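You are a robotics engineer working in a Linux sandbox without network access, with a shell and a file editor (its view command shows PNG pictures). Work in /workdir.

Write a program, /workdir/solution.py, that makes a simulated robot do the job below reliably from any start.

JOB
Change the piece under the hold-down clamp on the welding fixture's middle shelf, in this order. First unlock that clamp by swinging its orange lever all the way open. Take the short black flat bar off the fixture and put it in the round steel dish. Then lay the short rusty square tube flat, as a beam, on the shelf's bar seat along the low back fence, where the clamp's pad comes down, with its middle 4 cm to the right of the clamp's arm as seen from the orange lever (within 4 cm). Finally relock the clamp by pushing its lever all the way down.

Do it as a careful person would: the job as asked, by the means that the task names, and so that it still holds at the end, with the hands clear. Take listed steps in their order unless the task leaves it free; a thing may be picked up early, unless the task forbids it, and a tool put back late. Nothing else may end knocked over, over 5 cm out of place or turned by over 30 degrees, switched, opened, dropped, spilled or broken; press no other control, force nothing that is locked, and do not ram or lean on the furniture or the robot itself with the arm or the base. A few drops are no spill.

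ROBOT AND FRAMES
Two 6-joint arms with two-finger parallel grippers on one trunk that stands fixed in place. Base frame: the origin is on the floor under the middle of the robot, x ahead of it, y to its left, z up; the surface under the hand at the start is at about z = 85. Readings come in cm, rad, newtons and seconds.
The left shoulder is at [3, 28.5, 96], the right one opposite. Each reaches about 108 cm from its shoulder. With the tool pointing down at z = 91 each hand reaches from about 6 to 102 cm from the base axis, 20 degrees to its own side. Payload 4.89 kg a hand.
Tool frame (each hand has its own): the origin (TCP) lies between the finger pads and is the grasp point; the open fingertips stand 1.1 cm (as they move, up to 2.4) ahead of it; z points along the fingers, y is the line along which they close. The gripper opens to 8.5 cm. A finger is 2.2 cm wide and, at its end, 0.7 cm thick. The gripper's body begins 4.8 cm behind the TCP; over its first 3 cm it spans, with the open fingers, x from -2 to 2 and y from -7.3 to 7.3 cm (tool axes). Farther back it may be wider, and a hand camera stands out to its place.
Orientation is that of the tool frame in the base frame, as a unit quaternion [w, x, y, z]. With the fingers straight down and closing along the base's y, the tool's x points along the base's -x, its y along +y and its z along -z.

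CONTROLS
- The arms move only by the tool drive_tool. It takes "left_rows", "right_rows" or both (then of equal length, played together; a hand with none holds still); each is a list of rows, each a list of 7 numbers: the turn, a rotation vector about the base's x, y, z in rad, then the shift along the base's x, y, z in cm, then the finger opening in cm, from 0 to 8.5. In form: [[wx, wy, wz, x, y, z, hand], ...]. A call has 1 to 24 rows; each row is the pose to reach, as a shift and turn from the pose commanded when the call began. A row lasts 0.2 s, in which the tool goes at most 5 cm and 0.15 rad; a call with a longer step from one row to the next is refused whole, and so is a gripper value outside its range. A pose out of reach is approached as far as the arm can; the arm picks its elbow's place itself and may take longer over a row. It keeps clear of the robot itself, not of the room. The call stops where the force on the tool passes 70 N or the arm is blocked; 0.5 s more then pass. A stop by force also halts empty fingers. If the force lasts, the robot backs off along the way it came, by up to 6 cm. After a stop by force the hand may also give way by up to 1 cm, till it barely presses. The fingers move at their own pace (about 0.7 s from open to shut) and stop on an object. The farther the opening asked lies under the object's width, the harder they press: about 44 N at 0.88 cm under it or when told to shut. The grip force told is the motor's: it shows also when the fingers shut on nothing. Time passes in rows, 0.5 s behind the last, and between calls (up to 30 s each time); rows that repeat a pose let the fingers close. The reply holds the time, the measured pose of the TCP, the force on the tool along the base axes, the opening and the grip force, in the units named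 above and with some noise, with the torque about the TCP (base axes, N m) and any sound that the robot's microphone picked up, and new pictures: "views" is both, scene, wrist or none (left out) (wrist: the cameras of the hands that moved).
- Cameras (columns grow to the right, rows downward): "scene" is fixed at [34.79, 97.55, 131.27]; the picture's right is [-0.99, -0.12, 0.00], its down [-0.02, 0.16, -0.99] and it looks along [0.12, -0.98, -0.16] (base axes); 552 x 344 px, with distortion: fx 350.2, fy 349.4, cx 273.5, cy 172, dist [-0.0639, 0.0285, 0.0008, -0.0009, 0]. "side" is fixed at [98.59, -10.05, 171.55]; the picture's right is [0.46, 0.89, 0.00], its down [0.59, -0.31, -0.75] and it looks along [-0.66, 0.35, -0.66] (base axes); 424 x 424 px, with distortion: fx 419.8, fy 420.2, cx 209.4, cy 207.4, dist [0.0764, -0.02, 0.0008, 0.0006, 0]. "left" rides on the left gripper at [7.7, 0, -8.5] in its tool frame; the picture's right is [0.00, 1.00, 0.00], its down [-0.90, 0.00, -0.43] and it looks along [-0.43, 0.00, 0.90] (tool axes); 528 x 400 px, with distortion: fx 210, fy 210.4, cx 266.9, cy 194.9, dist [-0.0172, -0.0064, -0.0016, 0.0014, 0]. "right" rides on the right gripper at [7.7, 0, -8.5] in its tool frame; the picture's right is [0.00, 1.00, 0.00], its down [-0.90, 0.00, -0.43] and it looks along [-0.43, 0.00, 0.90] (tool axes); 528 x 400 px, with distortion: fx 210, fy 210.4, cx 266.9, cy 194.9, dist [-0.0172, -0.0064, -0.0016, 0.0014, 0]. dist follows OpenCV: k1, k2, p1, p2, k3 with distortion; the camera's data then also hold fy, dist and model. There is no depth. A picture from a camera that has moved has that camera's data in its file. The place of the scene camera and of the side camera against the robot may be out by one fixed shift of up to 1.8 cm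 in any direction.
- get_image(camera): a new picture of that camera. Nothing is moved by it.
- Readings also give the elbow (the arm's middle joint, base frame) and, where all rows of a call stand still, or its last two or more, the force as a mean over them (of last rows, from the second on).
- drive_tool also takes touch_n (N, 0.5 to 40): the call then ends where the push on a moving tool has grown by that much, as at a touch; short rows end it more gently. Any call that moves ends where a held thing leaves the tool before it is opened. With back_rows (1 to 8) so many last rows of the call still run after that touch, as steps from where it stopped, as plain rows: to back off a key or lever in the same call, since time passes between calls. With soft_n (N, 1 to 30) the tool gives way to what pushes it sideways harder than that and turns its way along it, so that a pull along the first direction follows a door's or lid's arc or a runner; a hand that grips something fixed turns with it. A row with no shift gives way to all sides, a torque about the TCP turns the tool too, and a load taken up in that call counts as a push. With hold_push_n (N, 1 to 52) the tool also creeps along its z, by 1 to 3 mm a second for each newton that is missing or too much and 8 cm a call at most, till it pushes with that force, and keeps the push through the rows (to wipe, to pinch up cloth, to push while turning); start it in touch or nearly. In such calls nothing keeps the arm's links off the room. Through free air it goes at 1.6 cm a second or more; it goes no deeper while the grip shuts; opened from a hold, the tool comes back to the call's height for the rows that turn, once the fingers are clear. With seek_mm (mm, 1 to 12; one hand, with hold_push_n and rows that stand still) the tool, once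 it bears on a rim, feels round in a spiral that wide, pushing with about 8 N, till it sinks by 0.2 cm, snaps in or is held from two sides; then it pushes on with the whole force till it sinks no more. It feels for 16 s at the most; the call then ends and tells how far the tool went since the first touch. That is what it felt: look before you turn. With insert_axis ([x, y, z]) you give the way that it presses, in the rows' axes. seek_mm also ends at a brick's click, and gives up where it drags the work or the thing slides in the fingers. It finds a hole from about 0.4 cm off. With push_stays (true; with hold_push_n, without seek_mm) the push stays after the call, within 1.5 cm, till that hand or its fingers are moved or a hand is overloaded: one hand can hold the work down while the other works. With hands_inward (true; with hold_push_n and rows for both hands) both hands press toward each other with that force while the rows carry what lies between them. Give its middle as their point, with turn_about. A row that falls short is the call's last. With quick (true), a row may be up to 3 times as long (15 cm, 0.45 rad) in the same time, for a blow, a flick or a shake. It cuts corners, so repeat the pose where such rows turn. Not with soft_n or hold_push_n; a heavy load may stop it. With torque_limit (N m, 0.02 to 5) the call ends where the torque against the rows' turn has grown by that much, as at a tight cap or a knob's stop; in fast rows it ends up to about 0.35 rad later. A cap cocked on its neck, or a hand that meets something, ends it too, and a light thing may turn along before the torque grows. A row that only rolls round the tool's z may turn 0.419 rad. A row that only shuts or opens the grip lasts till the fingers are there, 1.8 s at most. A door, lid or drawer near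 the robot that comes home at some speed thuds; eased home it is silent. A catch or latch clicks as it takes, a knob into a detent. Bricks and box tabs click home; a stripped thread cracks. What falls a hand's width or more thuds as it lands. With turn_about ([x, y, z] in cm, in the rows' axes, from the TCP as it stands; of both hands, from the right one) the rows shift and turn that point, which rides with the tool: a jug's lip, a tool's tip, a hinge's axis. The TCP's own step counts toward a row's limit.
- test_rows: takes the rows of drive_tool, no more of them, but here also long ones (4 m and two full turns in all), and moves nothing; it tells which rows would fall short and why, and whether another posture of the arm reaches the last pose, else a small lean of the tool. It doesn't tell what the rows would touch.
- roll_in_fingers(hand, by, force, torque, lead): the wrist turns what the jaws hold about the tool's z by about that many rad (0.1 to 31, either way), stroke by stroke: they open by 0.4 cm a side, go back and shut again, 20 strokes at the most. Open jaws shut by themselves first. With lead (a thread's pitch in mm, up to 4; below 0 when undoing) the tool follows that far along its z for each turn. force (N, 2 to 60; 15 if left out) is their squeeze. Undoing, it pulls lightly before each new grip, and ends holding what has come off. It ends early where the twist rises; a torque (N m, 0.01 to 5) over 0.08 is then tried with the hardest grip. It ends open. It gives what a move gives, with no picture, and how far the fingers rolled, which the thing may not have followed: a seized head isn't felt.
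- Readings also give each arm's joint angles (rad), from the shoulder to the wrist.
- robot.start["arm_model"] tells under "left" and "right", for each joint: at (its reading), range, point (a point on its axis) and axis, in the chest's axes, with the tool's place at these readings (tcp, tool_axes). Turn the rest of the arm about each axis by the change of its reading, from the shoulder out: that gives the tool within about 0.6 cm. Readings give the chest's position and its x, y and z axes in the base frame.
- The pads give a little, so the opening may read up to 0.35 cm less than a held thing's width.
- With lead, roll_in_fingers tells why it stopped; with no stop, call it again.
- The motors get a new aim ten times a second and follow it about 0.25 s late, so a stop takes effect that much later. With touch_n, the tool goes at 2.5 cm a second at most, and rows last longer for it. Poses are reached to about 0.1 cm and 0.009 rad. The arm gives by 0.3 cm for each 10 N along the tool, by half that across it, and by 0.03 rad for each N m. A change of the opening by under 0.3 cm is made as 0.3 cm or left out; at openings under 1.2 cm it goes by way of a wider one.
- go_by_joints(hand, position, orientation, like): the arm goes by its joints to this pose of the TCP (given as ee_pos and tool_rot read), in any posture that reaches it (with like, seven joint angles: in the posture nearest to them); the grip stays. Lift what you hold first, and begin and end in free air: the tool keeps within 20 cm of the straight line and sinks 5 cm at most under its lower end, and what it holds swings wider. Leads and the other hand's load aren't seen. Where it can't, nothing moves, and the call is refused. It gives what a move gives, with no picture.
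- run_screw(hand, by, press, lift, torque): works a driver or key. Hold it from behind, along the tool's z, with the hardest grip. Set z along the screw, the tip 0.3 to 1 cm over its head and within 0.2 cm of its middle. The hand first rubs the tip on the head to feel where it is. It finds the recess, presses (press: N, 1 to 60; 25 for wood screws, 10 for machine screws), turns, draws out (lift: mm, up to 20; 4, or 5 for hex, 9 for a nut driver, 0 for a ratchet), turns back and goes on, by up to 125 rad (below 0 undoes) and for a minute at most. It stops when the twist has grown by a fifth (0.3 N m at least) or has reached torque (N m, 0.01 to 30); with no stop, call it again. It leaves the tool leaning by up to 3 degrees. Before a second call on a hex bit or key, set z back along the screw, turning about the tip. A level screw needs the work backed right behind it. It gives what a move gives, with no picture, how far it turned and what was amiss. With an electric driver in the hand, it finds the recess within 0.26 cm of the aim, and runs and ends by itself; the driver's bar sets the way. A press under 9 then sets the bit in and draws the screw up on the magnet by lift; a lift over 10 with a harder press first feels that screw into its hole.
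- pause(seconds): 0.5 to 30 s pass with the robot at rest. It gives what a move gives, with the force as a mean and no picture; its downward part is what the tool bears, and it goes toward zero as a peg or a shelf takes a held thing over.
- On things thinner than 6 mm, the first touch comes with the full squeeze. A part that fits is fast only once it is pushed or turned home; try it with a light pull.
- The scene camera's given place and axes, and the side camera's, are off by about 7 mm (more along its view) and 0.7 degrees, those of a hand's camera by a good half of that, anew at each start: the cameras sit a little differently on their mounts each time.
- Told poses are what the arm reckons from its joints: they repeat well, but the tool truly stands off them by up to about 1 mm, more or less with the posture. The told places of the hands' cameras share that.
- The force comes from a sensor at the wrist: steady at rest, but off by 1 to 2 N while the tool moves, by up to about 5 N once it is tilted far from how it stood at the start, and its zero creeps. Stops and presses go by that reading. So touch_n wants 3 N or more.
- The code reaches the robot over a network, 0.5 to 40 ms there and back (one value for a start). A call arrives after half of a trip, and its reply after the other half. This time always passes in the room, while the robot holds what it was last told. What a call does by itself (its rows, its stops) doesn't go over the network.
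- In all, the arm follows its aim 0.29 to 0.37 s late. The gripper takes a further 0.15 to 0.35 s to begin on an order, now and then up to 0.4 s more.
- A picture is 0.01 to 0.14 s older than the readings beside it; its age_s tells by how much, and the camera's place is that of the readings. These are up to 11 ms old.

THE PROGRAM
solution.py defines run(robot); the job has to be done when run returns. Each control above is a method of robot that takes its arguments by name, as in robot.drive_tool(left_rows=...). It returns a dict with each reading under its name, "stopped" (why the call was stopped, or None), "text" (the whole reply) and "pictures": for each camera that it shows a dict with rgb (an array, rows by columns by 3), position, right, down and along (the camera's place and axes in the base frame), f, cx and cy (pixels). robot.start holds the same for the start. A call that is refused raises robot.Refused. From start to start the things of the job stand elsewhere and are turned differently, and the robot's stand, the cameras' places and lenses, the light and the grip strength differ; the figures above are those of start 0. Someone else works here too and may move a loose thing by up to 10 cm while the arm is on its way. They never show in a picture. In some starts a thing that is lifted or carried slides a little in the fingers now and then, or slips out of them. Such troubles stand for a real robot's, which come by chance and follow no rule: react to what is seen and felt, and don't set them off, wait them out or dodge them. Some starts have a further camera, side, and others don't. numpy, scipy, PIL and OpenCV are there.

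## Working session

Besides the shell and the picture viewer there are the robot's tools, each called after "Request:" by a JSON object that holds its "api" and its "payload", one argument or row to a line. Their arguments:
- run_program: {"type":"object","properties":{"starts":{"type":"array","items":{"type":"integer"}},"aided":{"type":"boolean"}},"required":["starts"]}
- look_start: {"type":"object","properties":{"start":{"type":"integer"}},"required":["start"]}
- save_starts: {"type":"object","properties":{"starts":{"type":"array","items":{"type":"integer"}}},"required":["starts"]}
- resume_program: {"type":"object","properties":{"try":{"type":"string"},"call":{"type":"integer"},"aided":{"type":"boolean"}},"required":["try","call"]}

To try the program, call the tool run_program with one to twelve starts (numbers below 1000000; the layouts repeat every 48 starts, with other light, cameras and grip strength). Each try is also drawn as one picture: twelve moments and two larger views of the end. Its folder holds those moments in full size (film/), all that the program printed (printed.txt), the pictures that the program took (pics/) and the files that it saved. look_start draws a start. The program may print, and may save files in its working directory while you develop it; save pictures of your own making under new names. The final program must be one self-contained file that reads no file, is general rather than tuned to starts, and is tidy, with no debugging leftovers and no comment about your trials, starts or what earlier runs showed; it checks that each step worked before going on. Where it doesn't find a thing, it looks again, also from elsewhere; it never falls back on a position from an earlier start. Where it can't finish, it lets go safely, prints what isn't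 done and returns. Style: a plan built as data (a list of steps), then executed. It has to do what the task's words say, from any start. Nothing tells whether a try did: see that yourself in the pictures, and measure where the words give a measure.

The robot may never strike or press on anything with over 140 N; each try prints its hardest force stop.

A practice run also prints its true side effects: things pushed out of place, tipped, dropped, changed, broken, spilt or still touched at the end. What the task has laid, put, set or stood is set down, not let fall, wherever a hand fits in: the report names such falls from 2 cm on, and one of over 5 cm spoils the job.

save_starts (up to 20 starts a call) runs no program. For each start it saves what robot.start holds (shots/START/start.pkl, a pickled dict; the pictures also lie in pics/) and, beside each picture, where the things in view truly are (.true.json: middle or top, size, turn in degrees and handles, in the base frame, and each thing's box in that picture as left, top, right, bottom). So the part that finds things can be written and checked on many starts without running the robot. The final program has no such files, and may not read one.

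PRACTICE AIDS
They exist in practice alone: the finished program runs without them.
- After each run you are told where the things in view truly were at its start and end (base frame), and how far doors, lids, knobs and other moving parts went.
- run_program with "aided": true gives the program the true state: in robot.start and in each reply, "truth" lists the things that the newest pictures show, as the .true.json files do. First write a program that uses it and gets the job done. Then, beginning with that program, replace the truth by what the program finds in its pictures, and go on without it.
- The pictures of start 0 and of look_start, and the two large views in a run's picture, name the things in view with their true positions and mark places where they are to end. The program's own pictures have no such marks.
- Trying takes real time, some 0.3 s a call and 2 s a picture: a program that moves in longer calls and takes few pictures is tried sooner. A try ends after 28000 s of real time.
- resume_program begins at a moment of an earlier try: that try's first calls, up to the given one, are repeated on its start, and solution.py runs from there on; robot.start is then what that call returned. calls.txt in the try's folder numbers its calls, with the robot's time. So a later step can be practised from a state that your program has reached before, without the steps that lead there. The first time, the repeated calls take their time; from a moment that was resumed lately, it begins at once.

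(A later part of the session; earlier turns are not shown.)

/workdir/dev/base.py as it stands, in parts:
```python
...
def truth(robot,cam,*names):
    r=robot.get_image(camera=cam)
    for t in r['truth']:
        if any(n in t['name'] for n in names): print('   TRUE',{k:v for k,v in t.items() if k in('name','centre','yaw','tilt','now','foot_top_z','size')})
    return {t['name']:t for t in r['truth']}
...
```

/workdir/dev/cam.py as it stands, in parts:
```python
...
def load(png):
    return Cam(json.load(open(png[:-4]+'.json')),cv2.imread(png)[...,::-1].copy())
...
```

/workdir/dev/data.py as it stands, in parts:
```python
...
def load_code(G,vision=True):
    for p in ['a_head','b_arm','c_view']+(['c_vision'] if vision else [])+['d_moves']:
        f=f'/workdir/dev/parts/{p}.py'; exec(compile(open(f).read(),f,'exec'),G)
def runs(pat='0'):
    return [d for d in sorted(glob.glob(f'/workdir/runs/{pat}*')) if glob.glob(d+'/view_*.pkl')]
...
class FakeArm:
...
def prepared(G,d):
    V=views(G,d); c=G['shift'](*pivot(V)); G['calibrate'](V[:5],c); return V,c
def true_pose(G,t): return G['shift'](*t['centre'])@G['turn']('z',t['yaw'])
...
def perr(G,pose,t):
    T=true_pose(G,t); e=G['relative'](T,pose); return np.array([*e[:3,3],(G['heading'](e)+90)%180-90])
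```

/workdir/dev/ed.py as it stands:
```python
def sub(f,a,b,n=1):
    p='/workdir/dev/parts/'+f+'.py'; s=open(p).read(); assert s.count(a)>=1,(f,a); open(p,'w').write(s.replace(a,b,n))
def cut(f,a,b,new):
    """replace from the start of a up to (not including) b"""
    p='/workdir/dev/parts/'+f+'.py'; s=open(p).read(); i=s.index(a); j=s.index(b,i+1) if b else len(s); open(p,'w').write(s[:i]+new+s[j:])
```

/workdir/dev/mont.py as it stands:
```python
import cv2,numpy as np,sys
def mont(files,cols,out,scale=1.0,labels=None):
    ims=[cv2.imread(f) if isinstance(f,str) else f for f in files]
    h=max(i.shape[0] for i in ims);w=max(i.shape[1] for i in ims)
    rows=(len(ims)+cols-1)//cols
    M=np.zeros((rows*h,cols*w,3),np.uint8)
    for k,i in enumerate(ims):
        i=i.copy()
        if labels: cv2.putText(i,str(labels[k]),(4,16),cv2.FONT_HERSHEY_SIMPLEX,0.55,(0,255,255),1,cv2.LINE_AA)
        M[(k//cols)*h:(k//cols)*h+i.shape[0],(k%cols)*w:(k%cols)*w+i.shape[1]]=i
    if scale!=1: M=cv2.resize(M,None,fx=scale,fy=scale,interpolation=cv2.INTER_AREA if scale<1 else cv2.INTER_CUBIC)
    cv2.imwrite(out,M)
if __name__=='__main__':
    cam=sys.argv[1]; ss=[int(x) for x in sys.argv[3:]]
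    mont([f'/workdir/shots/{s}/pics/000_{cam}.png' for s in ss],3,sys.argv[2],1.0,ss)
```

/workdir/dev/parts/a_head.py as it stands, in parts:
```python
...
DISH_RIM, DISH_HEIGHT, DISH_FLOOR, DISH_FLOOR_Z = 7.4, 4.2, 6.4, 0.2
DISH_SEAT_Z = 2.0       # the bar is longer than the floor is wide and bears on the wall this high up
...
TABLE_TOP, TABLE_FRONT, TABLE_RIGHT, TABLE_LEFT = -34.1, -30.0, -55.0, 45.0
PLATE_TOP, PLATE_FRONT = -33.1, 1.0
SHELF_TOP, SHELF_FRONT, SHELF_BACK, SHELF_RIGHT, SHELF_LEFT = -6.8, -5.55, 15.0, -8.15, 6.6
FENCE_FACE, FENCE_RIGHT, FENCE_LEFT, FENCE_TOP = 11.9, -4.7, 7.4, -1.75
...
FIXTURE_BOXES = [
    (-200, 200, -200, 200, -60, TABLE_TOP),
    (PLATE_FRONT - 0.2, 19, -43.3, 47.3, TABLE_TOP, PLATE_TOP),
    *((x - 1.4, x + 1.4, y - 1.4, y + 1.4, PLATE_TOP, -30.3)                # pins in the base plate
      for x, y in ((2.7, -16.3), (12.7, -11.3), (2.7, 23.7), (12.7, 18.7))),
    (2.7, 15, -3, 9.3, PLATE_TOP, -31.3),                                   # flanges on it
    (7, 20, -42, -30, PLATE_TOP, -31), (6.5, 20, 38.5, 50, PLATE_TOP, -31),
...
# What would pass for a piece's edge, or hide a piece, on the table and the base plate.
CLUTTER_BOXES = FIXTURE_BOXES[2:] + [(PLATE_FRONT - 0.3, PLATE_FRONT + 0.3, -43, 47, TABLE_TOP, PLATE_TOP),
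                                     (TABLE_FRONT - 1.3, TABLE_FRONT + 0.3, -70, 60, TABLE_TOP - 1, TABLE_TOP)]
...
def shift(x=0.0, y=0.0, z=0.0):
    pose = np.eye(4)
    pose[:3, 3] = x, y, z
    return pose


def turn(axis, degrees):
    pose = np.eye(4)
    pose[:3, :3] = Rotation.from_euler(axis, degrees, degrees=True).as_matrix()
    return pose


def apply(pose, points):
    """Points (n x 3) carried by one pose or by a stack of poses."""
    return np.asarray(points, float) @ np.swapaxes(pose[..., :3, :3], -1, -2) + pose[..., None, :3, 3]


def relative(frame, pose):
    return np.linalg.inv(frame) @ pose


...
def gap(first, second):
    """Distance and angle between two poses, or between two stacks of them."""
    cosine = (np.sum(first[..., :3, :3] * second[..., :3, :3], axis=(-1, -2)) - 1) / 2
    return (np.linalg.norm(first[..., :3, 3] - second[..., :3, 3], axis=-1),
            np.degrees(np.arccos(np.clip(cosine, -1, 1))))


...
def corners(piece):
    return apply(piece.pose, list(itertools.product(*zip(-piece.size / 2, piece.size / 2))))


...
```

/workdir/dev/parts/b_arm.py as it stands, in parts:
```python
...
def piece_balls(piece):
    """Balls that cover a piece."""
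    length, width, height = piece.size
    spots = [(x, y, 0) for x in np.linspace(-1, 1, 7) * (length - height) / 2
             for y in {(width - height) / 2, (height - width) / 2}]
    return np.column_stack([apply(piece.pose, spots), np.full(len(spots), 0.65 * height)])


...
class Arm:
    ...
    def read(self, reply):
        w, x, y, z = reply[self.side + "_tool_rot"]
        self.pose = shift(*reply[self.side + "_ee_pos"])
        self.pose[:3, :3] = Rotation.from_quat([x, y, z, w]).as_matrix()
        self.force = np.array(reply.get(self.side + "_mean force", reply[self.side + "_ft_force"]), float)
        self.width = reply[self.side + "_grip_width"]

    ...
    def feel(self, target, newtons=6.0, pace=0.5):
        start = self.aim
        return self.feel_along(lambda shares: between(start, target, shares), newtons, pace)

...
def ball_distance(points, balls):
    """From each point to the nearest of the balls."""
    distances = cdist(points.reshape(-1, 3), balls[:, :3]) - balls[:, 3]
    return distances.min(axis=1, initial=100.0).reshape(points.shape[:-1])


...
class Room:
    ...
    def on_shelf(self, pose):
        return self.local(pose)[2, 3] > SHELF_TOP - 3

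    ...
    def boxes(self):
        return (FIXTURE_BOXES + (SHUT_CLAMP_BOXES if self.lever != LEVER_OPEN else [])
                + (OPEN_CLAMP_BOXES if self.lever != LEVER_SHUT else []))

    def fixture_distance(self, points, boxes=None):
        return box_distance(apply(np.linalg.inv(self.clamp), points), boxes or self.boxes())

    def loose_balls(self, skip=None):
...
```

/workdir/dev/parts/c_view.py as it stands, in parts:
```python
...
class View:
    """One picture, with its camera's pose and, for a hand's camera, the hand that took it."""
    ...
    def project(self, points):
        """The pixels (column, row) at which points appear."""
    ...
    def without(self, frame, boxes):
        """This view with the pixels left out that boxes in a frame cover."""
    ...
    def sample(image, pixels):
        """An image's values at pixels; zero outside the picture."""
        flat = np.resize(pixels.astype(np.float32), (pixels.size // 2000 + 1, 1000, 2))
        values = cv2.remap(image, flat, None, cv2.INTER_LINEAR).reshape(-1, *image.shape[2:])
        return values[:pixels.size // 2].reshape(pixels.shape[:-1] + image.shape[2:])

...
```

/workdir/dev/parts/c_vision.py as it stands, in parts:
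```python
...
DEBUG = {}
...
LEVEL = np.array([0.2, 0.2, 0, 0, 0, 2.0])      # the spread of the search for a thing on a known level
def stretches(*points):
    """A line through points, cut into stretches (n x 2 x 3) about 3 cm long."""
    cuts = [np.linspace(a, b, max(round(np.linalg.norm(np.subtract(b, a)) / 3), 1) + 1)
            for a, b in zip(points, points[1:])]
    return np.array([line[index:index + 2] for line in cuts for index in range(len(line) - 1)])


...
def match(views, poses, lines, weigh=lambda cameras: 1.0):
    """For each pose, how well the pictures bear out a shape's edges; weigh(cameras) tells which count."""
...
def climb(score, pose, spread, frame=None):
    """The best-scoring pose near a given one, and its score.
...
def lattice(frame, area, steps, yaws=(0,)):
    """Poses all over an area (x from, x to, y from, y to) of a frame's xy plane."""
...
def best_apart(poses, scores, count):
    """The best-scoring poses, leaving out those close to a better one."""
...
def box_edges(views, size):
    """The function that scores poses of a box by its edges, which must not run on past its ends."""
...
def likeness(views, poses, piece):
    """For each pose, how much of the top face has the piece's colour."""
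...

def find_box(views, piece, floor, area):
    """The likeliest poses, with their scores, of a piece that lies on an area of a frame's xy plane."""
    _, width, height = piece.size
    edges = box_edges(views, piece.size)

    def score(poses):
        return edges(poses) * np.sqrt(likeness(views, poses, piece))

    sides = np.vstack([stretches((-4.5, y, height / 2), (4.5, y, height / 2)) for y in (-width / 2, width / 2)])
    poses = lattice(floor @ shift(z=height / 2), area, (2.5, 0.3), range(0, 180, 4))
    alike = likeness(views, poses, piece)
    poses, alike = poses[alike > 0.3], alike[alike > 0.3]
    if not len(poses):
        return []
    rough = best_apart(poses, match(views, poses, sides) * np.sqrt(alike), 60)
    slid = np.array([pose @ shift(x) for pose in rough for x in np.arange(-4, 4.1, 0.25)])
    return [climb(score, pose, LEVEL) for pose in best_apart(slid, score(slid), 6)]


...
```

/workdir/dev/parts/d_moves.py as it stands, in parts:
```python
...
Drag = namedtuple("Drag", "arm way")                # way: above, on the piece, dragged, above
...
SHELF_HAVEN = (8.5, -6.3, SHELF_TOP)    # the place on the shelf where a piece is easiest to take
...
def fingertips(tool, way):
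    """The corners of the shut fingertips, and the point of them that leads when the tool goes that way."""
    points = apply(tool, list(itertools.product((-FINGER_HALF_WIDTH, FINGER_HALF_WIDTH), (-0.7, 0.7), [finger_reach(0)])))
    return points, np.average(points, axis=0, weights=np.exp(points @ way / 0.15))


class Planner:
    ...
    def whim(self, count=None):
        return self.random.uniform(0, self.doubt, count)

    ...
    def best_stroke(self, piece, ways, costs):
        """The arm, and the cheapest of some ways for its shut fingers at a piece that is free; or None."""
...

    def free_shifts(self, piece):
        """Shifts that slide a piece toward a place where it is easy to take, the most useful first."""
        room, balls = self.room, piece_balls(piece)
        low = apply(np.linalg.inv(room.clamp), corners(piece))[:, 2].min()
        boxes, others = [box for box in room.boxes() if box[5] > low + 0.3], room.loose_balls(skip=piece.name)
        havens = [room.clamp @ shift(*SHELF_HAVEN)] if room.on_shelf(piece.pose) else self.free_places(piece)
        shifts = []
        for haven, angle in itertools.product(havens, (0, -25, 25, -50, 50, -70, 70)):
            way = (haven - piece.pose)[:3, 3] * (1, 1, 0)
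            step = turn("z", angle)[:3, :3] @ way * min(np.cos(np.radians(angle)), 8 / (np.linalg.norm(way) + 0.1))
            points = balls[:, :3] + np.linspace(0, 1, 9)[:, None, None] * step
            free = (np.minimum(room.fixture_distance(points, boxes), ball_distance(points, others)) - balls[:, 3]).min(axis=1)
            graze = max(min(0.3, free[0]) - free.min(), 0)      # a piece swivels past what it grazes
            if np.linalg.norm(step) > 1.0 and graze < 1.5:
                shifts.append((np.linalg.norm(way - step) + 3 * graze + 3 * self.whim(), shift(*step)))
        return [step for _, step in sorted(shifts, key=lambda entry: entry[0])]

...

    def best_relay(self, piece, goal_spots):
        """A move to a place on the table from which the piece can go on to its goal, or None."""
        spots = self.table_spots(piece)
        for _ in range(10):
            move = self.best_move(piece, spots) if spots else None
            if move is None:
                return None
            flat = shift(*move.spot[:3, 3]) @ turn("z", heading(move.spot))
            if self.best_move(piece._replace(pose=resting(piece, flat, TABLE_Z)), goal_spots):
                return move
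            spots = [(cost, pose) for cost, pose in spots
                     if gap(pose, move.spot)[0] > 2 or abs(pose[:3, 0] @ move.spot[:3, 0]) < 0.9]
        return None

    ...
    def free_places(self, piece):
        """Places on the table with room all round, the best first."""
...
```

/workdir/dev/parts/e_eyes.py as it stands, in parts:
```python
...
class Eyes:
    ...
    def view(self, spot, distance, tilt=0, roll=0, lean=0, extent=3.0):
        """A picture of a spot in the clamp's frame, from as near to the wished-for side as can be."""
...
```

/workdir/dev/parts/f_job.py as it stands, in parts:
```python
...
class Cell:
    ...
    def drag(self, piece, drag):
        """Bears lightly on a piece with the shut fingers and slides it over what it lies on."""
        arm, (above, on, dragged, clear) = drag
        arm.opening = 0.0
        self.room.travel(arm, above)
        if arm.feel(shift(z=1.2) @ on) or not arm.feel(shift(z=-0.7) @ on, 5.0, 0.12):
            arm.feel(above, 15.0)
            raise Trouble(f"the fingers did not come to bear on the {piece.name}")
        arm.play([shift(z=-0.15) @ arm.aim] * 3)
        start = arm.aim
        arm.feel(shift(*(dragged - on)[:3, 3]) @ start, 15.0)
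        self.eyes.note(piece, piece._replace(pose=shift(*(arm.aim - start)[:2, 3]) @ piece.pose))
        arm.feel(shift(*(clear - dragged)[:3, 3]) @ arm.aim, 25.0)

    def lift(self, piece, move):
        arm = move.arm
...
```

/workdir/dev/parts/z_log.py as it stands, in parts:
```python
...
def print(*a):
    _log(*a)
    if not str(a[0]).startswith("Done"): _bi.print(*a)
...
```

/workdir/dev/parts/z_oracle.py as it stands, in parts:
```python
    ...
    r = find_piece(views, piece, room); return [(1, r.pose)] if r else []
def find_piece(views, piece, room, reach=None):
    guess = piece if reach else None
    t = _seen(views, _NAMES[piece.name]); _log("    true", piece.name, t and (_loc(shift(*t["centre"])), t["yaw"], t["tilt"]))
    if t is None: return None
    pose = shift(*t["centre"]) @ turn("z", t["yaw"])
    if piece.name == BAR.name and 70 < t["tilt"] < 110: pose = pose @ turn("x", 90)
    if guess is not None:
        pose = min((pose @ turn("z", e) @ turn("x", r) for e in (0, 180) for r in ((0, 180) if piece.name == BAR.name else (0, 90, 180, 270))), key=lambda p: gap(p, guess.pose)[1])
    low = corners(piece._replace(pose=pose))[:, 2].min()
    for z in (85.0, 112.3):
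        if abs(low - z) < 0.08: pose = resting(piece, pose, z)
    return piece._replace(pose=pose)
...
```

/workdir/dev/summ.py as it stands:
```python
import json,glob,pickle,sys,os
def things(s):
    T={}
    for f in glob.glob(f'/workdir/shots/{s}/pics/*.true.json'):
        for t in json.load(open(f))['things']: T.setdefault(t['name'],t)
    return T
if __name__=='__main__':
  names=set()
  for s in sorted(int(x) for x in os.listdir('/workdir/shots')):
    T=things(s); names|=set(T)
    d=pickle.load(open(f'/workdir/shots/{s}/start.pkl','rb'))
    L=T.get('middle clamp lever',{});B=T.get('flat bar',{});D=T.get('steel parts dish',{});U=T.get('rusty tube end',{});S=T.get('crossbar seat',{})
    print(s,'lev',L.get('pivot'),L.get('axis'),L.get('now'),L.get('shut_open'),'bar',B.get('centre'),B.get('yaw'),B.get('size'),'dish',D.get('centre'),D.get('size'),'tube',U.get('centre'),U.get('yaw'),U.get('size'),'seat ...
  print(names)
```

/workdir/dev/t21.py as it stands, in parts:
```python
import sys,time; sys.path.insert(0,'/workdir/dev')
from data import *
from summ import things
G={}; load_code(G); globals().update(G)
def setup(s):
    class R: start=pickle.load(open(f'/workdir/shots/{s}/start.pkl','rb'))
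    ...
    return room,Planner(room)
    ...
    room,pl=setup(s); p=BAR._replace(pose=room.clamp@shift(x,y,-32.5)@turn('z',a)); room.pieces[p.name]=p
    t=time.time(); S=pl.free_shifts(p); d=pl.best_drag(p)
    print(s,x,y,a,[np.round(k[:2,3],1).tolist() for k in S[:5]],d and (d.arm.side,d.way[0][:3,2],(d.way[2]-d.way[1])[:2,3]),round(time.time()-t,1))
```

```bash
cd /workdir; cat > dev/lg.sh <<'E'
grep -v "travel\|route\|look \[\|feel False\|fingers \|feel True" /workdir/runs/$1/log.txt | sed 's/array//g; s/np.float64//g; s/  */ /g; s/stopped in row //; s/ (left hand)//' | cut -c1-190
E
sh dev/lg.sh 020_start42 | sed -n '14,34p'; echo; sh dev/lg.sh 020_start38 | sed -n '14,34p'; echo;  sh dev/lg.sh 020_start16 | sed -n '14,38p' | grep -v LIFT; echo; sh dev/lg.sh 020_start31 | sed -n '14,34p' | grep -v LIFT
```

```text
 INJECT drop of flat bar at [ 5.77 -10.03 -3.98]
 [42] stop: ['heard: thud'] F [0.1, 0.3, 0.4] at [ 5.35 -14.93 -2.1 ]
Trying to put the flat bar in the dish: the left arm was held up: the held thing left the tool.
The flat bar slipped out of the left hand.
 V piece flat bar (([ 6.56, -11.23, -32.5 ]), 85) err [-0.02 -0.22 -0.2 0.76] [0.52 0.46] true (([ 6.34, -11.18, -32.3 ]), 84.0, 180)
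 V piece flat bar (([ 6.53, -11.27, -32.5 ]), 84) err [-0.07 -0.2 -0.2 0.48] [0.55 0.46] true (([ 6.34, -11.18, -32.3 ]), 84.0, 180)
 DRAG flat bar [ 6.53 -11.27 -32.5 ] ('left', 'on', ([ 6.06, -6.49, -29.42]), 'by', ([-1.15, -7.88, 0. ]), 'z', ([ 0.71, 0. , -0.71]), 'x', ([-0.71, 0. , -0.71]))
 [61] stop: 12: touch [] F [0.4, 1.1, 1.7] at [ 6.01 -6.45 -29.18]
 V piece flat bar (([ 5.74, -19. , -32.5 ]), 85) err [ 0.01 -0.38 -0.2 -1.23] [0.52 0.38] true (([ 5.35, -18.98, -32.3 ]), 86.0, 180)
 DRAG flat bar [ 5.74 -19. -32.5 ] ('left', 'on', ([ 4.94, -18.54, -29.42]), 'by', ([-7.72, -1.94, 0. ]), 'z', ([ 0.61, -0.35, -0.71]), 'x', ([-0.61, 0.35, -0.71]))
 [70] stop: 12: touch [] F [0.5, 0.9, 2.5] at [ 4.91 -18.56 -29.19]
 V piece flat bar (([ 5.6 , -18.96, -32.5 ]), 88) err [ 0.03 -0.24 -0.2 0.59] [0.57 0.38] true (([ 5.35, -18.98, -32.3 ]), 87.0, 180)
 V piece flat bar (([ 5.53, -19.05, -32.5 ]), 88) err [-0.06 -0.18 -0.2 1.25] [0.57 0.46] true (([ 5.35, -18.98, -32.3 ]), 87.0, 180)
 DRAG flat bar [ 5.53 -19.05 -32.5 ] ('left', 'on', ([ 4.73, -18.59, -29.42]), 'by', ([-7.72, -1.94, 0. ]), 'z', ([ 0.61, -0.35, -0.71]), 'x', ([-0.61, 0.35, -0.71]))
 [82] stop: 12: touch [] F [1.0, 1.1, 1.7] at [ 4.72 -18.54 -29.19]
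 V piece flat bar (([ 5.54, -19.03, -32.5 ]), 88) err [-0.04 -0.2 -0.2 1.17] [0.59 0.41] true (([ 5.35, -18.98, -32.3 ]), 87.0, 180)
 V piece flat bar (([ 5.54, -19.03, -32.5 ]), 87) err [-0.04 -0.19 -0.2 0.28] [0.58 0.49] true (([ 5.35, -18.98, -32.3 ]), 87.0, 180)
 DRAG flat bar [ 5.54 -19.03 -32.5 ] ('left', 'on', ([ 4.74, -18.57, -29.42]), 'by', ([-7.72, -1.95, 0. ]), 'z', ([ 0.61, -0.35, -0.71]), 'x', ([-0.61, 0.35, -0.71]))
 [94] stop: 13: touch [] F [0.9, 1.3, 2.1] at [ 4.76 -18.62 -29.19]
 V piece flat bar (([ 5.58, -18.96, -32.5 ]), 88) err [ 0.03 -0.23 -0.2 0.98] [0.56 0.4 ] true (([ 5.35, -18.98, -32.3 ]), 87.0, 180)
 V piece flat bar (([ 5.51, -19.04, -32.5 ]), 87) err [-0.05 -0.16 -0.2 0.14] [0.57 0.47] true (([ 5.35, -18.98, -32.3 ]), 87.0, 180)

 INJECT drop of flat bar at [ 6.61 -8.15 -4.07]
 [40] stop: ['heard: thud'] F [0.1, 0.1, -0.3] at [ 6.38 -11.66 -2.08]
The flat bar slipped out of the left hand.
Trying to put the flat bar in the dish: the flat bar has to be taken again.
 V piece flat bar (([ 6.74, -12.91, -32.5 ]), 91) err [ 0.12 -0.37 -0.2 1.14] [0.58 0.43] true (([ 6.36, -13.03, -32.3 ]), 90.0, 180)
 V piece flat bar (([ 6.65, -12.91, -32.5 ]), 91) err [ 0.12 -0.29 -0.2 0.76] [0.58 0.41] true (([ 6.36, -13.03, -32.3 ]), 90.0, 180)
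 DRAG flat bar [ 6.65 -12.91 -32.5 ] ('left', 'on', ([ 5.73, -12.91, -29.42]), 'by', ([-5.08, 6.15, 0. ]), 'z', ([ 0.71, 0. , -0.71]), 'x', ([0.71, 0. , 0.71]))
 [59] stop: 12: touch [] F [1.7, 0.8, 0.6] at [ 5.73 -12.91 -29.24]
 V piece BAD flat bar (([ 5.93, -11.66, -32.5 ]), 91) err [ 0.17 -0.57 -0.2 1.01] [0.59 0.43] true (([ 5.36, -11.83, -32.3 ]), 90.0, 180)
 V piece flat bar (([ 5.67, -11.66, -32.5 ]), 91) err [ 0.17 -0.31 -0.2 0.52] [0.61 0.55] true (([ 5.36, -11.83, -32.3 ]), 90.0, 180)
 DRAG flat bar [ 5.67 -11.66 -32.5 ] ('left', 'on', ([ 4.47, -11.66, -29.71]), 'by', ([-7.96, -0.12, 0. ]), 'z', ([ 0.71, 0. , -0.71]), 'x', ([-0., 1., -0.]))
 [71] stop: 14: touch [] F [2.0, 0.2, 1.2] at [ 4.49 -11.62 -29.68]
 V piece flat bar (([ 5.68, -11.7 , -32.5 ]), 90) err [ 0.13 -0.32 -0.2 0.05] [0.66 0.47] true (([ 5.36, -11.83, -32.3 ]), 90.0, 180)
 V piece flat bar (([ 5.56, -11.7 , -32.5 ]), 91) err [ 0.13 -0.2 -0.2 0.7 ] [0.62 0.48] true (([ 5.36, -11.83, -32.3 ]), 90.0, 180)
 DRAG flat bar [ 5.56 -11.7 -32.5 ] ('left', 'on', ([ 4.35, -11.7 , -29.71]), 'by', ([-7.96, -0.11, 0. ]), 'z', ([ 0.71, 0. , -0.71]), 'x', ([-0., 1., -0.]))
 [82] stop: 14: touch [] F [1.8, 0.1, 1.4] at [ 4.41 -11.69 -29.7 ]
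 V piece flat bar (([ 5.61, -11.65, -32.5 ]), 90) err [ 0.18 -0.25 -0.2 -0.79] [0.61 0.45] true (([ 5.36, -11.83, -32.3 ]), 91.0, 180)
 V piece flat bar (([ 5.51, -11.67, -32.5 ]), 91) err [ 0.16 -0.15 -0.2 -0.29] [0.6 0.47] true (([ 5.36, -11.83, -32.3 ]), 91.0, 180)
 DRAG flat bar [ 5.51 -11.67 -32.5 ] ('left', 'on', ([ 4.3 , -11.67, -29.71]), 'by', ([-7.96, -0.12, 0. ]), 'z', ([ 0.71, 0. , -0.71]), 'x', ([-0., 1., -0.]))
 [93] stop: 14: touch [] F [1.1, 0.5, 1.1] at [ 4.31 -11.69 -29.69]
 V piece flat bar (([ 4.87, -11.43, -32.5 ]), 99) err [ 0.16 -0.24 -0.2 -0.86] [0.56 0.39] true (([ 4.66, -11.63, -32.3 ]), 100.0, 180)

 INJECT drop of flat bar at [ -2.07 -17.39 -4.94]
 [42] stop: ['heard: thud'] F [0.5, -1.0, -1.3] at [ -3.93 -20.88 -4.45]
Trying to put the flat bar in the dish: the left arm was held up: the held thing left the tool.
The flat bar slipped out of the left hand.
 V piece BAD flat bar None err None [0.34 0.31] true (([-24.49, -14.68, -33.5 ]), 1.0, 180)
 V piece flat bar (([-24.78, -14.71, -33.5 ]), 0) err [-0.29 -0.02 0. -0.78] [0.41 0.34] true (([-24.49, -14.68, -33.5 ]), 1.0, 180)
 V piece BAD flat bar None err None [0.34 0.34] true (([-24.49, -14.68, -33.5 ]), 1.0, 180)
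Trying to put the flat bar in the dish: the flat bar is not where it was.
 V piece BAD flat bar None err None [0.34 0.32] true (([-24.49, -14.68, -33.5 ]), 1.0, 180)
 V piece flat bar (([-24.63, -14.68, -33.5 ]), 3) err [-0.14 0. 0. 1.76] [0.41 0.36] true (([-24.49, -14.68, -33.5 ]), 1.0, 180)
 V piece BAD flat bar (([-26.94, -14.67, -33.5 ]), 2) err [-2.45 0.06 0. 1.22] [0.36 0.35] true (([-24.49, -14.68, -33.5 ]), 1.0, 180)
Trying to put the flat bar in the dish: the flat bar is not where it was.
 V piece BAD flat bar (([-27.04, -14.7 , -33.5 ]), 3) err [-2.55 0.03 0. 2.07] [0.36 0.32] true (([-24.49, -14.68, -33.5 ]), 1.0, 180)
 V piece flat bar (([-24.51, -14.76, -33.5 ]), 1) err [-0.02 -0.08 0. 0.39] [0.42 0.35] true (([-24.49, -14.68, -33.5 ]), 1.0, 180)
Trying to put the flat bar in the dish: the flat bar is not where it was.
 V piece flat bar (([-24.55, -14.57, -33.5 ]), 0) err [-0.06 0.12 0. -1. ] [0.35 0.32] true (([-24.49, -14.68, -33.5 ]), 1.0, 180)
 V piece BAD flat bar (([-27. , -14.67, -33.5 ]), 3) err [-2.51 0.06 0. 1.71] [0.39 0.37] true (([-24.49, -14.68, -33.5 ]), 1.0, 180)
Trying to put the flat bar in the dish: the flat bar is not where it was.
 V piece BAD flat bar (([-26.79, -14.68, -33.5 ]), 3) err [-2.3 0.04 0. 2.11] [0.39 0.35] true (([-24.49, -14.68, -33.5 ]), 1.0, 180)
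 V piece flat bar (([-24.29, -14.52, -33.5 ]), 4) err [0.2 0.16 0. 2.67] [0.35 0.34] true (([-24.49, -14.68, -33.5 ]), 1.0, 180)

 INJECT drop of flat bar at [ 4.88 -11.31 -3.88]
Trying to put the flat bar in the dish: the left arm was held up: the held thing left the tool.
The flat bar slipped out of the left hand.
 V piece flat bar (([ 3.04, -20.54, -32.5 ]), 156) err [ 0.11 -0.1 -0.2 -0.13] [0.49 0.48] true (([ 3.1 , -20.67, -32.3 ]), 156.0, 180)
 V piece flat bar (([ 3.04, -20.61, -32.5 ]), 155) err [ 0.08 -0.03 -0.2 -0.9 ] [0.61 0.53] true (([ 3.1 , -20.67, -32.3 ]), 156.0, 180)
 DRAG flat bar [ 3.04 -20.61 -32.5 ] ('left', 'on', ([ 2.28, -19.28, -29.75]), 'by', ([-7.67, 2.14, 0. ]), 'z', ([ 0.43, -0.75, -0.5 ]), 'x', ([ 0.25, -0.43, 0.87]))
 [61] stop: 12: touch [] F [0.3, -0.7, 3.3] at [ 2.23 -19.3 -29.55]
 V piece BAD flat bar (([ -0.98, -19.57, -32.5 ]), 158) err [0.89 0.18 0. 1.96] [0.46 0.45] true (([ -0.1 , -19.77, -32.5 ]), 156.0, 170)
 V piece BAD flat bar (([ 0.1 , -19.38, -33.5 ]), 159) err [-0.02 -0.43 -1. 3.37] [0.42 0.41] true (([ -0.1 , -19.77, -32.5 ]), 156.0, 170)
 V piece BAD flat bar (([ -0.86, -19.38, -32.5 ]), 158) err [ 0.86 -0.04 0. 1.51] [0.37 0.36] true (([ -0.1 , -19.77, -32.5 ]), 156.0, 170)
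Trying to put the flat bar in the dish: the flat bar is not where it was.
 V piece flat bar (([ -0.05, -19.56, -32.5 ]), 158) err [ 0.05 -0.21 0. 2.09] [0.47 0.46] true (([ -0.1 , -19.77, -32.5 ]), 156.0, 170)
 V piece BAD flat bar (([ -0.2 , -19.65, -33.5 ]), 156) err [ 0.14 -0.07 -1. 0.16] [0.41 0.41] true (([ -0.1 , -19.77, -32.5 ]), 156.0, 170)
Trying to put the flat bar in the dish: the flat bar is not where it was.
 V piece BAD flat bar (([ -0.07, -19.44, -33.5 ]), 160) err [ 0.12 -0.31 -1. 3.54] [0.45 0.44] true (([ -0.1 , -19.77, -32.5 ]), 156.0, 170)
 V piece BAD flat bar (([ -0.34, -19.69, -33.5 ]), 156) err [ 0.26 0.02 -1. 0.33] [0.4 0.4] true (([ -0.1 , -19.77, -32.5 ]), 156.0, 170)
 V held flat bar moved [-0.66 0. -0.52] 8.7 err [-0.01 -0.06 0.24] [0.72 0.33]
 V dish [-16.36 -41.07 -34.1 ] err [-0.26 0.21] [0.56 0.47 0.36]
```

```bash
cd /workdir; export OMP_NUM_THREADS=1 OPENBLAS_NUM_THREADS=1; python - <<'E'
import sys; sys.path.insert(0,'/workdir/dev')
from ed import *
sub('a_head','PLATE_TOP, PLATE_FRONT = -33.1, 1.0','PLATE_TOP, PLATE_FRONT = -32.9, 0.85')
cut('a_head','CLUTTER_BOXES =','SHUT_CLAMP_BOXES','CLUTTER_BOXES = FIXTURE_BOXES[2:] + [(PLATE_FRONT - 0.3, PLATE_FRONT + 0.3, -43, 47, TABLE_TOP, PLATE_TOP)]\n')
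sub('a_head','(x - 1.4, x + 1.4, y - 1.4, y + 1.4, PLATE_TOP, -30.3) ','(x - 1.25, x + 1.25, y - 1.25, y + 1.25, PLATE_TOP, -30.1) ')
sub('a_head','(2.7, 15, -3, 9.3, PLATE_TOP, -31.3),','(2.7, 15, -2.9, 9.2, PLATE_TOP, -31.1),')
cut('c_vision','def find_box(','def find_piece','''def tipped(poses, size, clamp):
    """Level poses on the base plate, tipped down to the table where their middle is out over its edge."""
    edge = clamp @ shift(PLATE_FRONT, 0, PLATE_TOP)
    local = relative(edge, poses)
    overhang = np.abs(local[:, 0, :2]) @ size[:2] / 2 - local[:, 0, 3]
    angles = np.arcsin((PLATE_TOP - TABLE_TOP) / np.maximum(overhang, size[1])) * (local[:, 0, 3] < 0)
    tips = np.tile(np.eye(4), (len(poses), 1, 1))
    tips[:, :3, :3] = Rotation.from_rotvec(np.outer(angles, (0, -1, 0))).as_matrix()
    return edge @ tips @ local


def find_box(views, piece, clamp, floor, area):
    """The likeliest poses, with their scores, of a piece that lies on a floor with its middle in an area."""
    _, width, height = piece.size
    edges = box_edges(views, piece.size)

    def lie(poses):
        return tipped(poses, piece.size, clamp) if floor == PLATE_TOP else poses

    def score(poses):
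        return edges(lie(poses)) * np.sqrt(likeness(views, lie(poses), piece))

    sides = np.vstack([stretches((-4.5, y, height / 2), (4.5, y, height / 2)) for y in (-width / 2, width / 2)])
    poses = lattice(clamp @ shift(z=floor + height / 2), area, (2.5, 0.3), range(0, 180, 4))
    alike = likeness(views, lie(poses), piece) if len(poses) else np.empty(0)
    poses, alike = poses[alike > 0.3], alike[alike > 0.3]
    if not len(poses):
        return []
    rough = best_apart(poses, match(views, lie(poses), sides) * np.sqrt(alike), 60)
    slid = np.array([pose @ shift(x) for pose in rough for x in np.arange(-4, 4.1, 0.25)])
    found = [climb(score, pose, LEVEL) for pose in best_apart(slid, score(slid), 6)]
    return [(best, lie(pose[None])[0]) for pose, best in found]


def places(room):
    """Where a piece may lie: the height of its underside and the area of its middle, in the clamp's frame."""
    found = [(SHELF_TOP, (SHELF_FRONT, FENCE_FACE - 0.4, SHELF_RIGHT - 0.5, SHELF_LEFT)),
             (TABLE_TOP, (TABLE_FRONT + 2, PLATE_FRONT - 0.5, TABLE_RIGHT + 2, TABLE_LEFT)),
             (PLATE_TOP, (PLATE_FRONT - 6, 17, -30, 30))]
    if room.dish is not None:
        x, y, z = room.local(room.dish)[:3, 3]
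        found.append((z + DISH_SEAT_Z - 0.4, (x - 1.5, x + 1.5, y - 1.5, y + 1.5)))
    return found


def can_lie(piece, floor, room):
    """Whether a piece that seems to lie on a floor can really do so."""
    xs = apply(np.linalg.inv(room.clamp), corners(piece))[:, 0]
    if floor == TABLE_TOP:
        return (xs.mean() > TABLE_FRONT + 2 and xs.max() < PLATE_FRONT + 0.6
                and (room.dish is None or gap(piece.pose, room.dish)[0] > DISH_RIM))
    return floor != PLATE_TOP or xs.max() > PLATE_FRONT - 0.3


def sightings(views, piece, room, reach=None):
    """Where the piece may lie now, within reach of where it was or anywhere: (score, pose), the best first."""
    length, width, height = piece.size
    sizes = {0: piece.size, 90: np.array([length, height, width])} if width > height else {0: piece.size}
    low_views = [view.without(room.clamp, CLUTTER_BOXES) for view in views]
    near = None if reach is None else room.local(piece.pose)[:3, 3]
    found = []
    for (floor, area), (roll, size) in itertools.product(places(room), sizes.items()):
        if reach is not None:
            area = np.clip(np.reshape(area, (2, 2)), near[:2, None] - reach, near[:2, None] + reach)
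            if abs(near[2] - floor) > 8 or np.ptp(area, axis=1).min() < 0.5:
                continue
        box = piece._replace(size=size)
        found += [(score - 0.03 * bool(roll), pose @ turn("x", roll))
                  for score, pose in find_box(views if floor == SHELF_TOP else low_views, box, room.clamp, floor, area)
                  if can_lie(box._replace(pose=pose), floor, room)]
    DEBUG["piece"] = found = sorted(found, key=lambda entry: -entry[0])
    return found


''')
cut('d_moves','    def free_shifts(','    def best_relay','''    def dragged(self, piece, point, step):
        """Where a piece ends when a point of it is drawn along: it swivels past what its far part meets."""
        room, pose = self.room, piece.pose
        low = apply(np.linalg.inv(room.clamp), corners(piece))[:, 2].min()
        boxes = [box for box in room.boxes() if box[5] > low + 0.3 and box[5] != PLATE_TOP]
        others, balls = room.loose_balls(skip=piece.name), piece_balls(piece._replace(pose=np.eye(4)))
        swivels = np.array([turn("z", angle) for angle in (0, -4, 4, -8, 8)])

        def space(poses):
            points = apply(poses, balls[:, :3])
            return (np.minimum(room.fixture_distance(points, boxes), ball_distance(points, others) - 0.5)
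                    - balls[:, 3]).min(axis=-1)

        least, count = min(space(pose), 0) - 0.15, int(np.ceil(np.linalg.norm(step)))
        for index in range(count):
            poses = shift(*point + step * (index + 1) / count) @ swivels @ shift(*-point - step * index / count) @ pose
            free = space(poses) > least
            if not free.any():
                break
            pose = poses[free.argmax()]
        return pose

    def best_drag(self, piece):
        """A way for the shut fingers to bear on a piece's top and drag it into the open; or None."""
        room, choices = self.room, []
        havens = [room.clamp @ shift(*SHELF_HAVEN)] if room.on_shelf(piece.pose) else self.free_places(piece)

        def way_left(pose):
            return min(((haven - pose)[:3, 3] * (1, 1, 0) for haven in havens), key=np.linalg.norm)

        way, top = way_left(piece.pose), np.abs(piece.pose[2, 1:3]) @ piece.size[1:] / 2
        for along, angle in itertools.product((0, -2.5, 2.5, -4.8, 4.8), range(-80, 81, 20)):
            point = apply(piece.pose, [(along, 0, 0)])[0] + (0, 0, top)
            step = turn("z", angle)[:3, :3] @ way * min(np.cos(np.radians(angle / 1.5)), 8 / (np.linalg.norm(way) + 0.1))
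            gain = np.linalg.norm(way) - np.linalg.norm(way_left(self.dragged(piece, point, step)))
            if gain > 0.5:
                choices.append((3 * self.whim() - gain - 0.15 * (point - piece.pose[:3, 3]) @ step / 8, point, step))
        costs, tools = [], []
        for yaw, dip, roll in itertools.product(range(-90, 91, 30), (15, 30, 45, 65, 90), (0, 90, 180, 270)):
            tool = turn("z", yaw) @ turn("y", 90 + dip) @ turn("z", roll)
            points, lead = fingertips(tool, (0, 0, -1))
            tools.append(shift(-lead[0], -lead[1], -points[:, 2].min()) @ tool)
            costs.append(0.003 * abs(yaw) + 0.01 * (90 - dip))
        for _, point, step in sorted(choices, key=lambda choice: choice[0]):
            on = shift(*point) @ np.array(tools)
            above = shift(z=1.5) @ on @ shift(z=-3)
            best = self.best_stroke(piece, np.stack([above, on, shift(*step) @ on, shift(*step) @ above], axis=1), costs)
            if best:
                return Drag(*best)
        return None

''')
sub('f_job','''        arm.feel(shift(*(clear - dragged)[:3, 3]) @ arm.aim, 25.0)
''','''        arm.feel(shift(*(clear - dragged)[:3, 3]) @ arm.aim, 25.0)
        self.planner.doubt += 0.2
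''')
s=open('/workdir/dev/t21.py').read()
s=s.replace("-32.5","-32.3").replace("S=pl.free_shifts(p); ","").replace("[np.round(k[:2,3],1).tolist() for k in S[:5]],","").replace("(d.arm.side,d.way[0][:3,2],","(d.arm.side,room.local(d.way[1]@shift(z=2.4))[:2,3],")
open('/workdir/dev/t21.py','w').write(s)
E
python dev/t21.py "[(42,6.34,-11.18,84),(42,5.35,-18.98,87),(38,6.36,-13.03,90),(38,5.36,-11.8,90),(31,3.1,-20.67,156),(40,6,-10,90),(40,9,-15,10),(40,12,-19,90),(21,9,-20,80),(21,16,-10,90)]"
cat > dev/t24.py <<'E'
"""benchmark single close views: python t24.py 'variant code' ..."""
import sys; sys.path.insert(0,'/workdir/dev')
from data import *
from multiprocessing import Pool
N={'flat bar':'flat bar','square tube':'rusty tube end'}
def cases():
    f='/workdir/dev/cases.pkl'
    if os.path.exists(f): return pickle.load(open(f,'rb'))
    G={}; load_code(G); out=[]
    for d in runs('01[789]')+runs('02'):
        V,c=prepared(G,d); seen={}
        for v in V[5:]:
            for n,tn in N.items():
                t=v.truth.get(tn)
                if not t or (v.load and v.load.name==n): continue
                T=true_pose(G,t); dist=G['gap'](T,v.pose)[0]; P=G['BAR' if n=='flat bar' else 'TUBE']
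                pix=v.project(G['corners'](P._replace(pose=T))); w=v if T[2,3]>100 else v.without(c,G['CLUTTER_BOXES'])
                if dist>34 or np.abs(v.project(T[:3,3])-[264,150]).max()>110 or v.sample(w.clear,pix[None]).mean()<.6 or v.r['lever']==0 and n=='flat bar': continue
                key=(n,*np.round(T[:3,3]/2))
                seen[key]=seen.get(key,0)+1
                if seen[key]<=2: out.append((d,v.r,v.arm.mount,v.arm.table_tone,c,n,T))
    pickle.dump(out,open(f,'wb')); return out
def job(a):
    var,k=a; G={}; load_code(G); exec(var,G); out=[]
    for d,r,mount,tone,c,n,T in C[k::2]:
        arm=FakeArm(r['side']); arm.pose=r['tool']; arm.width=r['opening']; arm.mount=mount; arm.table_tone=tone
        v=G['View'](r['pic'],arm); room=G['Room']([]); room.clamp=c; room.dish=G['shift'](*r['known']['steel parts dish']['centre'][:2],85)
        P=G['BAR' if n=='flat bar' else 'TUBE']._replace(pose=T); F=G['sightings']([v],P,room,6)
        E=[perr(G,p,r['truth'][N[n]]) for s,p in F]; ok=[np.abs(e[:2]).max()<.9 and abs(e[3])<7 for e in E]
        tr=[(s,e) for (s,p),e,o in zip(F,E,ok) if o]; fa=[s for (s,p),e,o in zip(F,E,ok) if not o]; far=[s for (s,p),e in zip(F,E) if abs(e[1])>2.5 or abs(e[3])>25]
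        out.append((d[-7:],r['call'],n,tr[0][0] if tr else 0,max(fa,default=0),max(far,default=0),tr[0][1] if tr else np.full(4,np.nan),T[2,3]))
    return out
C=cases()
if __name__=='__main__':
  print(len(C))
  with Pool(2) as p:
    for var in sys.argv[1:]:
        R=sum(p.map(job,[(open(var).read() if var.endswith('.py') else var,k) for k in (0,1)]),[])
        t,f,far=(np.array([r[i] for r in R]) for i in (3,4,5)); E=np.array([r[6] for r in R])
        print(var[:70],'\n  true',np.percentile(t,[0,5,15,50]),'far',np.percentile(far,[50,90,100]),'margin',np.percentile((t-f)/np.median(t),[0,5,15,50]),'err90',np.nanpercentile(np.abs(E),90,axis=0),flush=True)
        print('  worst',[(r[0],r[1],r[2][:4],round(float(r[3]),2),round(float(r[4]),2)) for r in sorted(R,key=lambda r:r[3]-r[4])[:4]])
E
time python dev/t24.py "pass"
```

```text
42 6.34 -11.18 84 ('left', array([ 7.09, -8.69]), array([-7.05,  3.71])) 0.4
42 5.35 -18.98 87 ('right', array([  5.4 , -23.95]), array([-6.56, -4.51])) 0.3
38 6.36 -13.03 90 ('left', array([  6.85, -10.53]), array([-7.33,  3.1 ])) 0.4
38 5.36 -11.8 90 ('left', array([ 5.85, -9.3 ]), array([-7.51,  2.64])) 0.4
31 3.1 -20.67 156 ('left', array([ -0.61, -19.11]), array([-6.04,  5.19])) 0.4
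40 6 -10 90 ('left', array([ 6.49, -7.5 ]), array([-7.71,  1.96])) 0.3
40 9 -15 10 ('left', array([  9.78, -15.  ]), array([-3.06,  7.36])) 0.3
40 12 -19 90 ('left', array([ 12.78, -14.2 ]), array([-7.96,  0.31])) 0.2
21 9 -20 80 ('left', array([ 10.38, -15.27]), array([-6.02,  5.23])) 0.4
21 16 -10 90 None 1.1
95
pass 
  true [0.3  0.37 0.4  0.48] far [0.   0.29 0.39] margin [0.02 0.08 0.14 0.23] err90 [0.25 0.24 0.08 1.37]
  worst [('start42', 31, 'flat', 0.33, 0.32), ('_start7', 110, 'squa', 0.38, 0.36), ('_start7', 97, 'squa', 0.43, 0.41), ('_start2', 53, 'flat', 0.57, 0.54)]/workdir/dev/parts/c_vision.py:240: RuntimeWarning: invalid value encountered in arcsin
  angles = np.arcsin((PLATE_TOP - TABLE_TOP) / np.maximum(overhang, size[1])) * (local[:, 0, 3] < 0)
/workdir/dev/parts/c_vision.py:240: RuntimeWarning: invalid value encountered in arcsin
  angles = np.arcsin((PLATE_TOP - TABLE_TOP) / np.maximum(overhang, size[1])) * (local[:, 0, 3] < 0)

real	0m48.213s
user	1m17.345s
sys	0m2.419s
```

```bash
cd /workdir; export OMP_NUM_THREADS=1 OPENBLAS_NUM_THREADS=1; sed -i 's/np.maximum(overhang, size\[1\]))/np.maximum(overhang, 2.5))/' dev/parts/c_vision.py; cat > dev/var.py <<'E'
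def setv(sl,sc,wc,faint,off=20):
    global FAINT_EDGE
    FAINT_EDGE=faint; old=View.__init__
    def new(self,*a):
        old(self,*a); L=np.log(self.rgb+off)
        M=np.float32([[1,1,1],[1,0,-1],[1,-2,1]]); M/=np.linalg.norm(M,axis=1,keepdims=True); X=L@M.T
        X=np.dstack([cv2.GaussianBlur(X[...,0],(0,0),sl),wc*cv2.GaussianBlur(X[...,1:],(0,0),sc)])
        self.slopes=np.dstack([np.gradient(X,axis=a) for a in (1,0)])
    View.__init__=new
E
sed -i "s|G={}; load_code(G); exec(var,G)|G={}; load_code(G); exec(open('/workdir/dev/var.py').read(),G); exec(var,G)|" dev/t24.py
time python dev/t24.py "setv(.7,.7,1,.025)" "setv(1.1,1.1,1,.025)" "setv(.7,1.2,3,.05)" "setv(1.,1.5,3,.025)" "setv(1.,1.5,5,.04)" "setv(1.4,1.8,4,.02)"  "setv(1.,1.5,3,.012)"
```

```text
95
setv(.7,.7,1,.025) 
  true [0.38 0.43 0.47 0.55] far [0.   0.35 0.48] margin [0.02 0.07 0.1  0.21] err90 [0.25 0.26 0.08 1.61]
  worst [('start16', 29, 'flat', 0.44, 0.43), ('start42', 31, 'flat', 0.42, 0.4), ('_start7', 97, 'squa', 0.53, 0.5), ('start12', 82, 'squa', 0.56, 0.53)]
setv(1.1,1.1,1,.025) 
  true [0.36 0.42 0.45 0.53] far [0.   0.37 0.49] margin [-0.01  0.03  0.09  0.19] err90 [0.26 0.28 0.08 1.78]
  worst [('start16', 29, 'flat', 0.42, 0.43), ('start21', 29, 'flat', 0.47, 0.47), ('_start2', 29, 'flat', 0.44, 0.44), ('_start7', 29, 'flat', 0.42, 0.42)]
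setv(.7,1.2,3,.05) 
  true [0.33 0.38 0.42 0.49] far [0.   0.3  0.42] margin [0.03 0.1  0.15 0.24] err90 [0.24 0.23 0.08 1.35]
  worst [('start42', 31, 'flat', 0.36, 0.35), ('_start7', 97, 'squa', 0.43, 0.41), ('start42', 55, 'flat', 0.5, 0.47), ('_start2', 53, 'flat', 0.58, 0.54)]
setv(1.,1.5,3,.025) 
  true [0.39 0.45 0.47 0.55] far [0.   0.37 0.49] margin [0.01 0.06 0.12 0.2 ] err90 [0.25 0.25 0.08 1.75]
  worst [('start42', 31, 'flat', 0.42, 0.41), ('start16', 29, 'flat', 0.45, 0.43), ('_start2', 29, 'flat', 0.48, 0.45), ('start21', 29, 'flat', 0.5, 0.47)]
setv(1.,1.5,5,.04) 
  true [0.37 0.42 0.44 0.51] far [0.   0.32 0.45] margin [0.01 0.1  0.13 0.23] err90 [0.23 0.23 0.08 1.44]
  worst [('start42', 31, 'flat', 0.39, 0.38), ('start42', 55, 'flat', 0.52, 0.49), ('_start7', 97, 'squa', 0.46, 0.43), ('_start7', 110, 'squa', 0.38, 0.34)]
setv(1.4,1.8,4,.02) 
  true [0.42 0.46 0.48 0.55] far [0.   0.4  0.51] margin [0.   0.04 0.1  0.19] err90 [0.24 0.31 0.08 2.02]
  worst [('start42', 31, 'flat', 0.43, 0.43), ('start21', 29, 'flat', 0.5, 0.49), ('_start2', 29, 'flat', 0.48, 0.46), ('start16', 29, 'flat', 0.47, 0.45)]
setv(1.,1.5,3,.012) 
  true [0.45 0.5  0.53 0.6 ] far [0.   0.43 0.55] margin [0.   0.03 0.08 0.19] err90 [0.22 0.27 0.08 2.04]
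  worst [('start16', 29, 'flat', 0.5, 0.5), ('start42', 31, 'flat', 0.46, 0.45), ('start21', 29, 'flat', 0.55, 0.54), ('_start2', 29, 'flat', 0.52, 0.51)]
real	3m42.382s
user	7m3.383s
sys	0m8.185s
```

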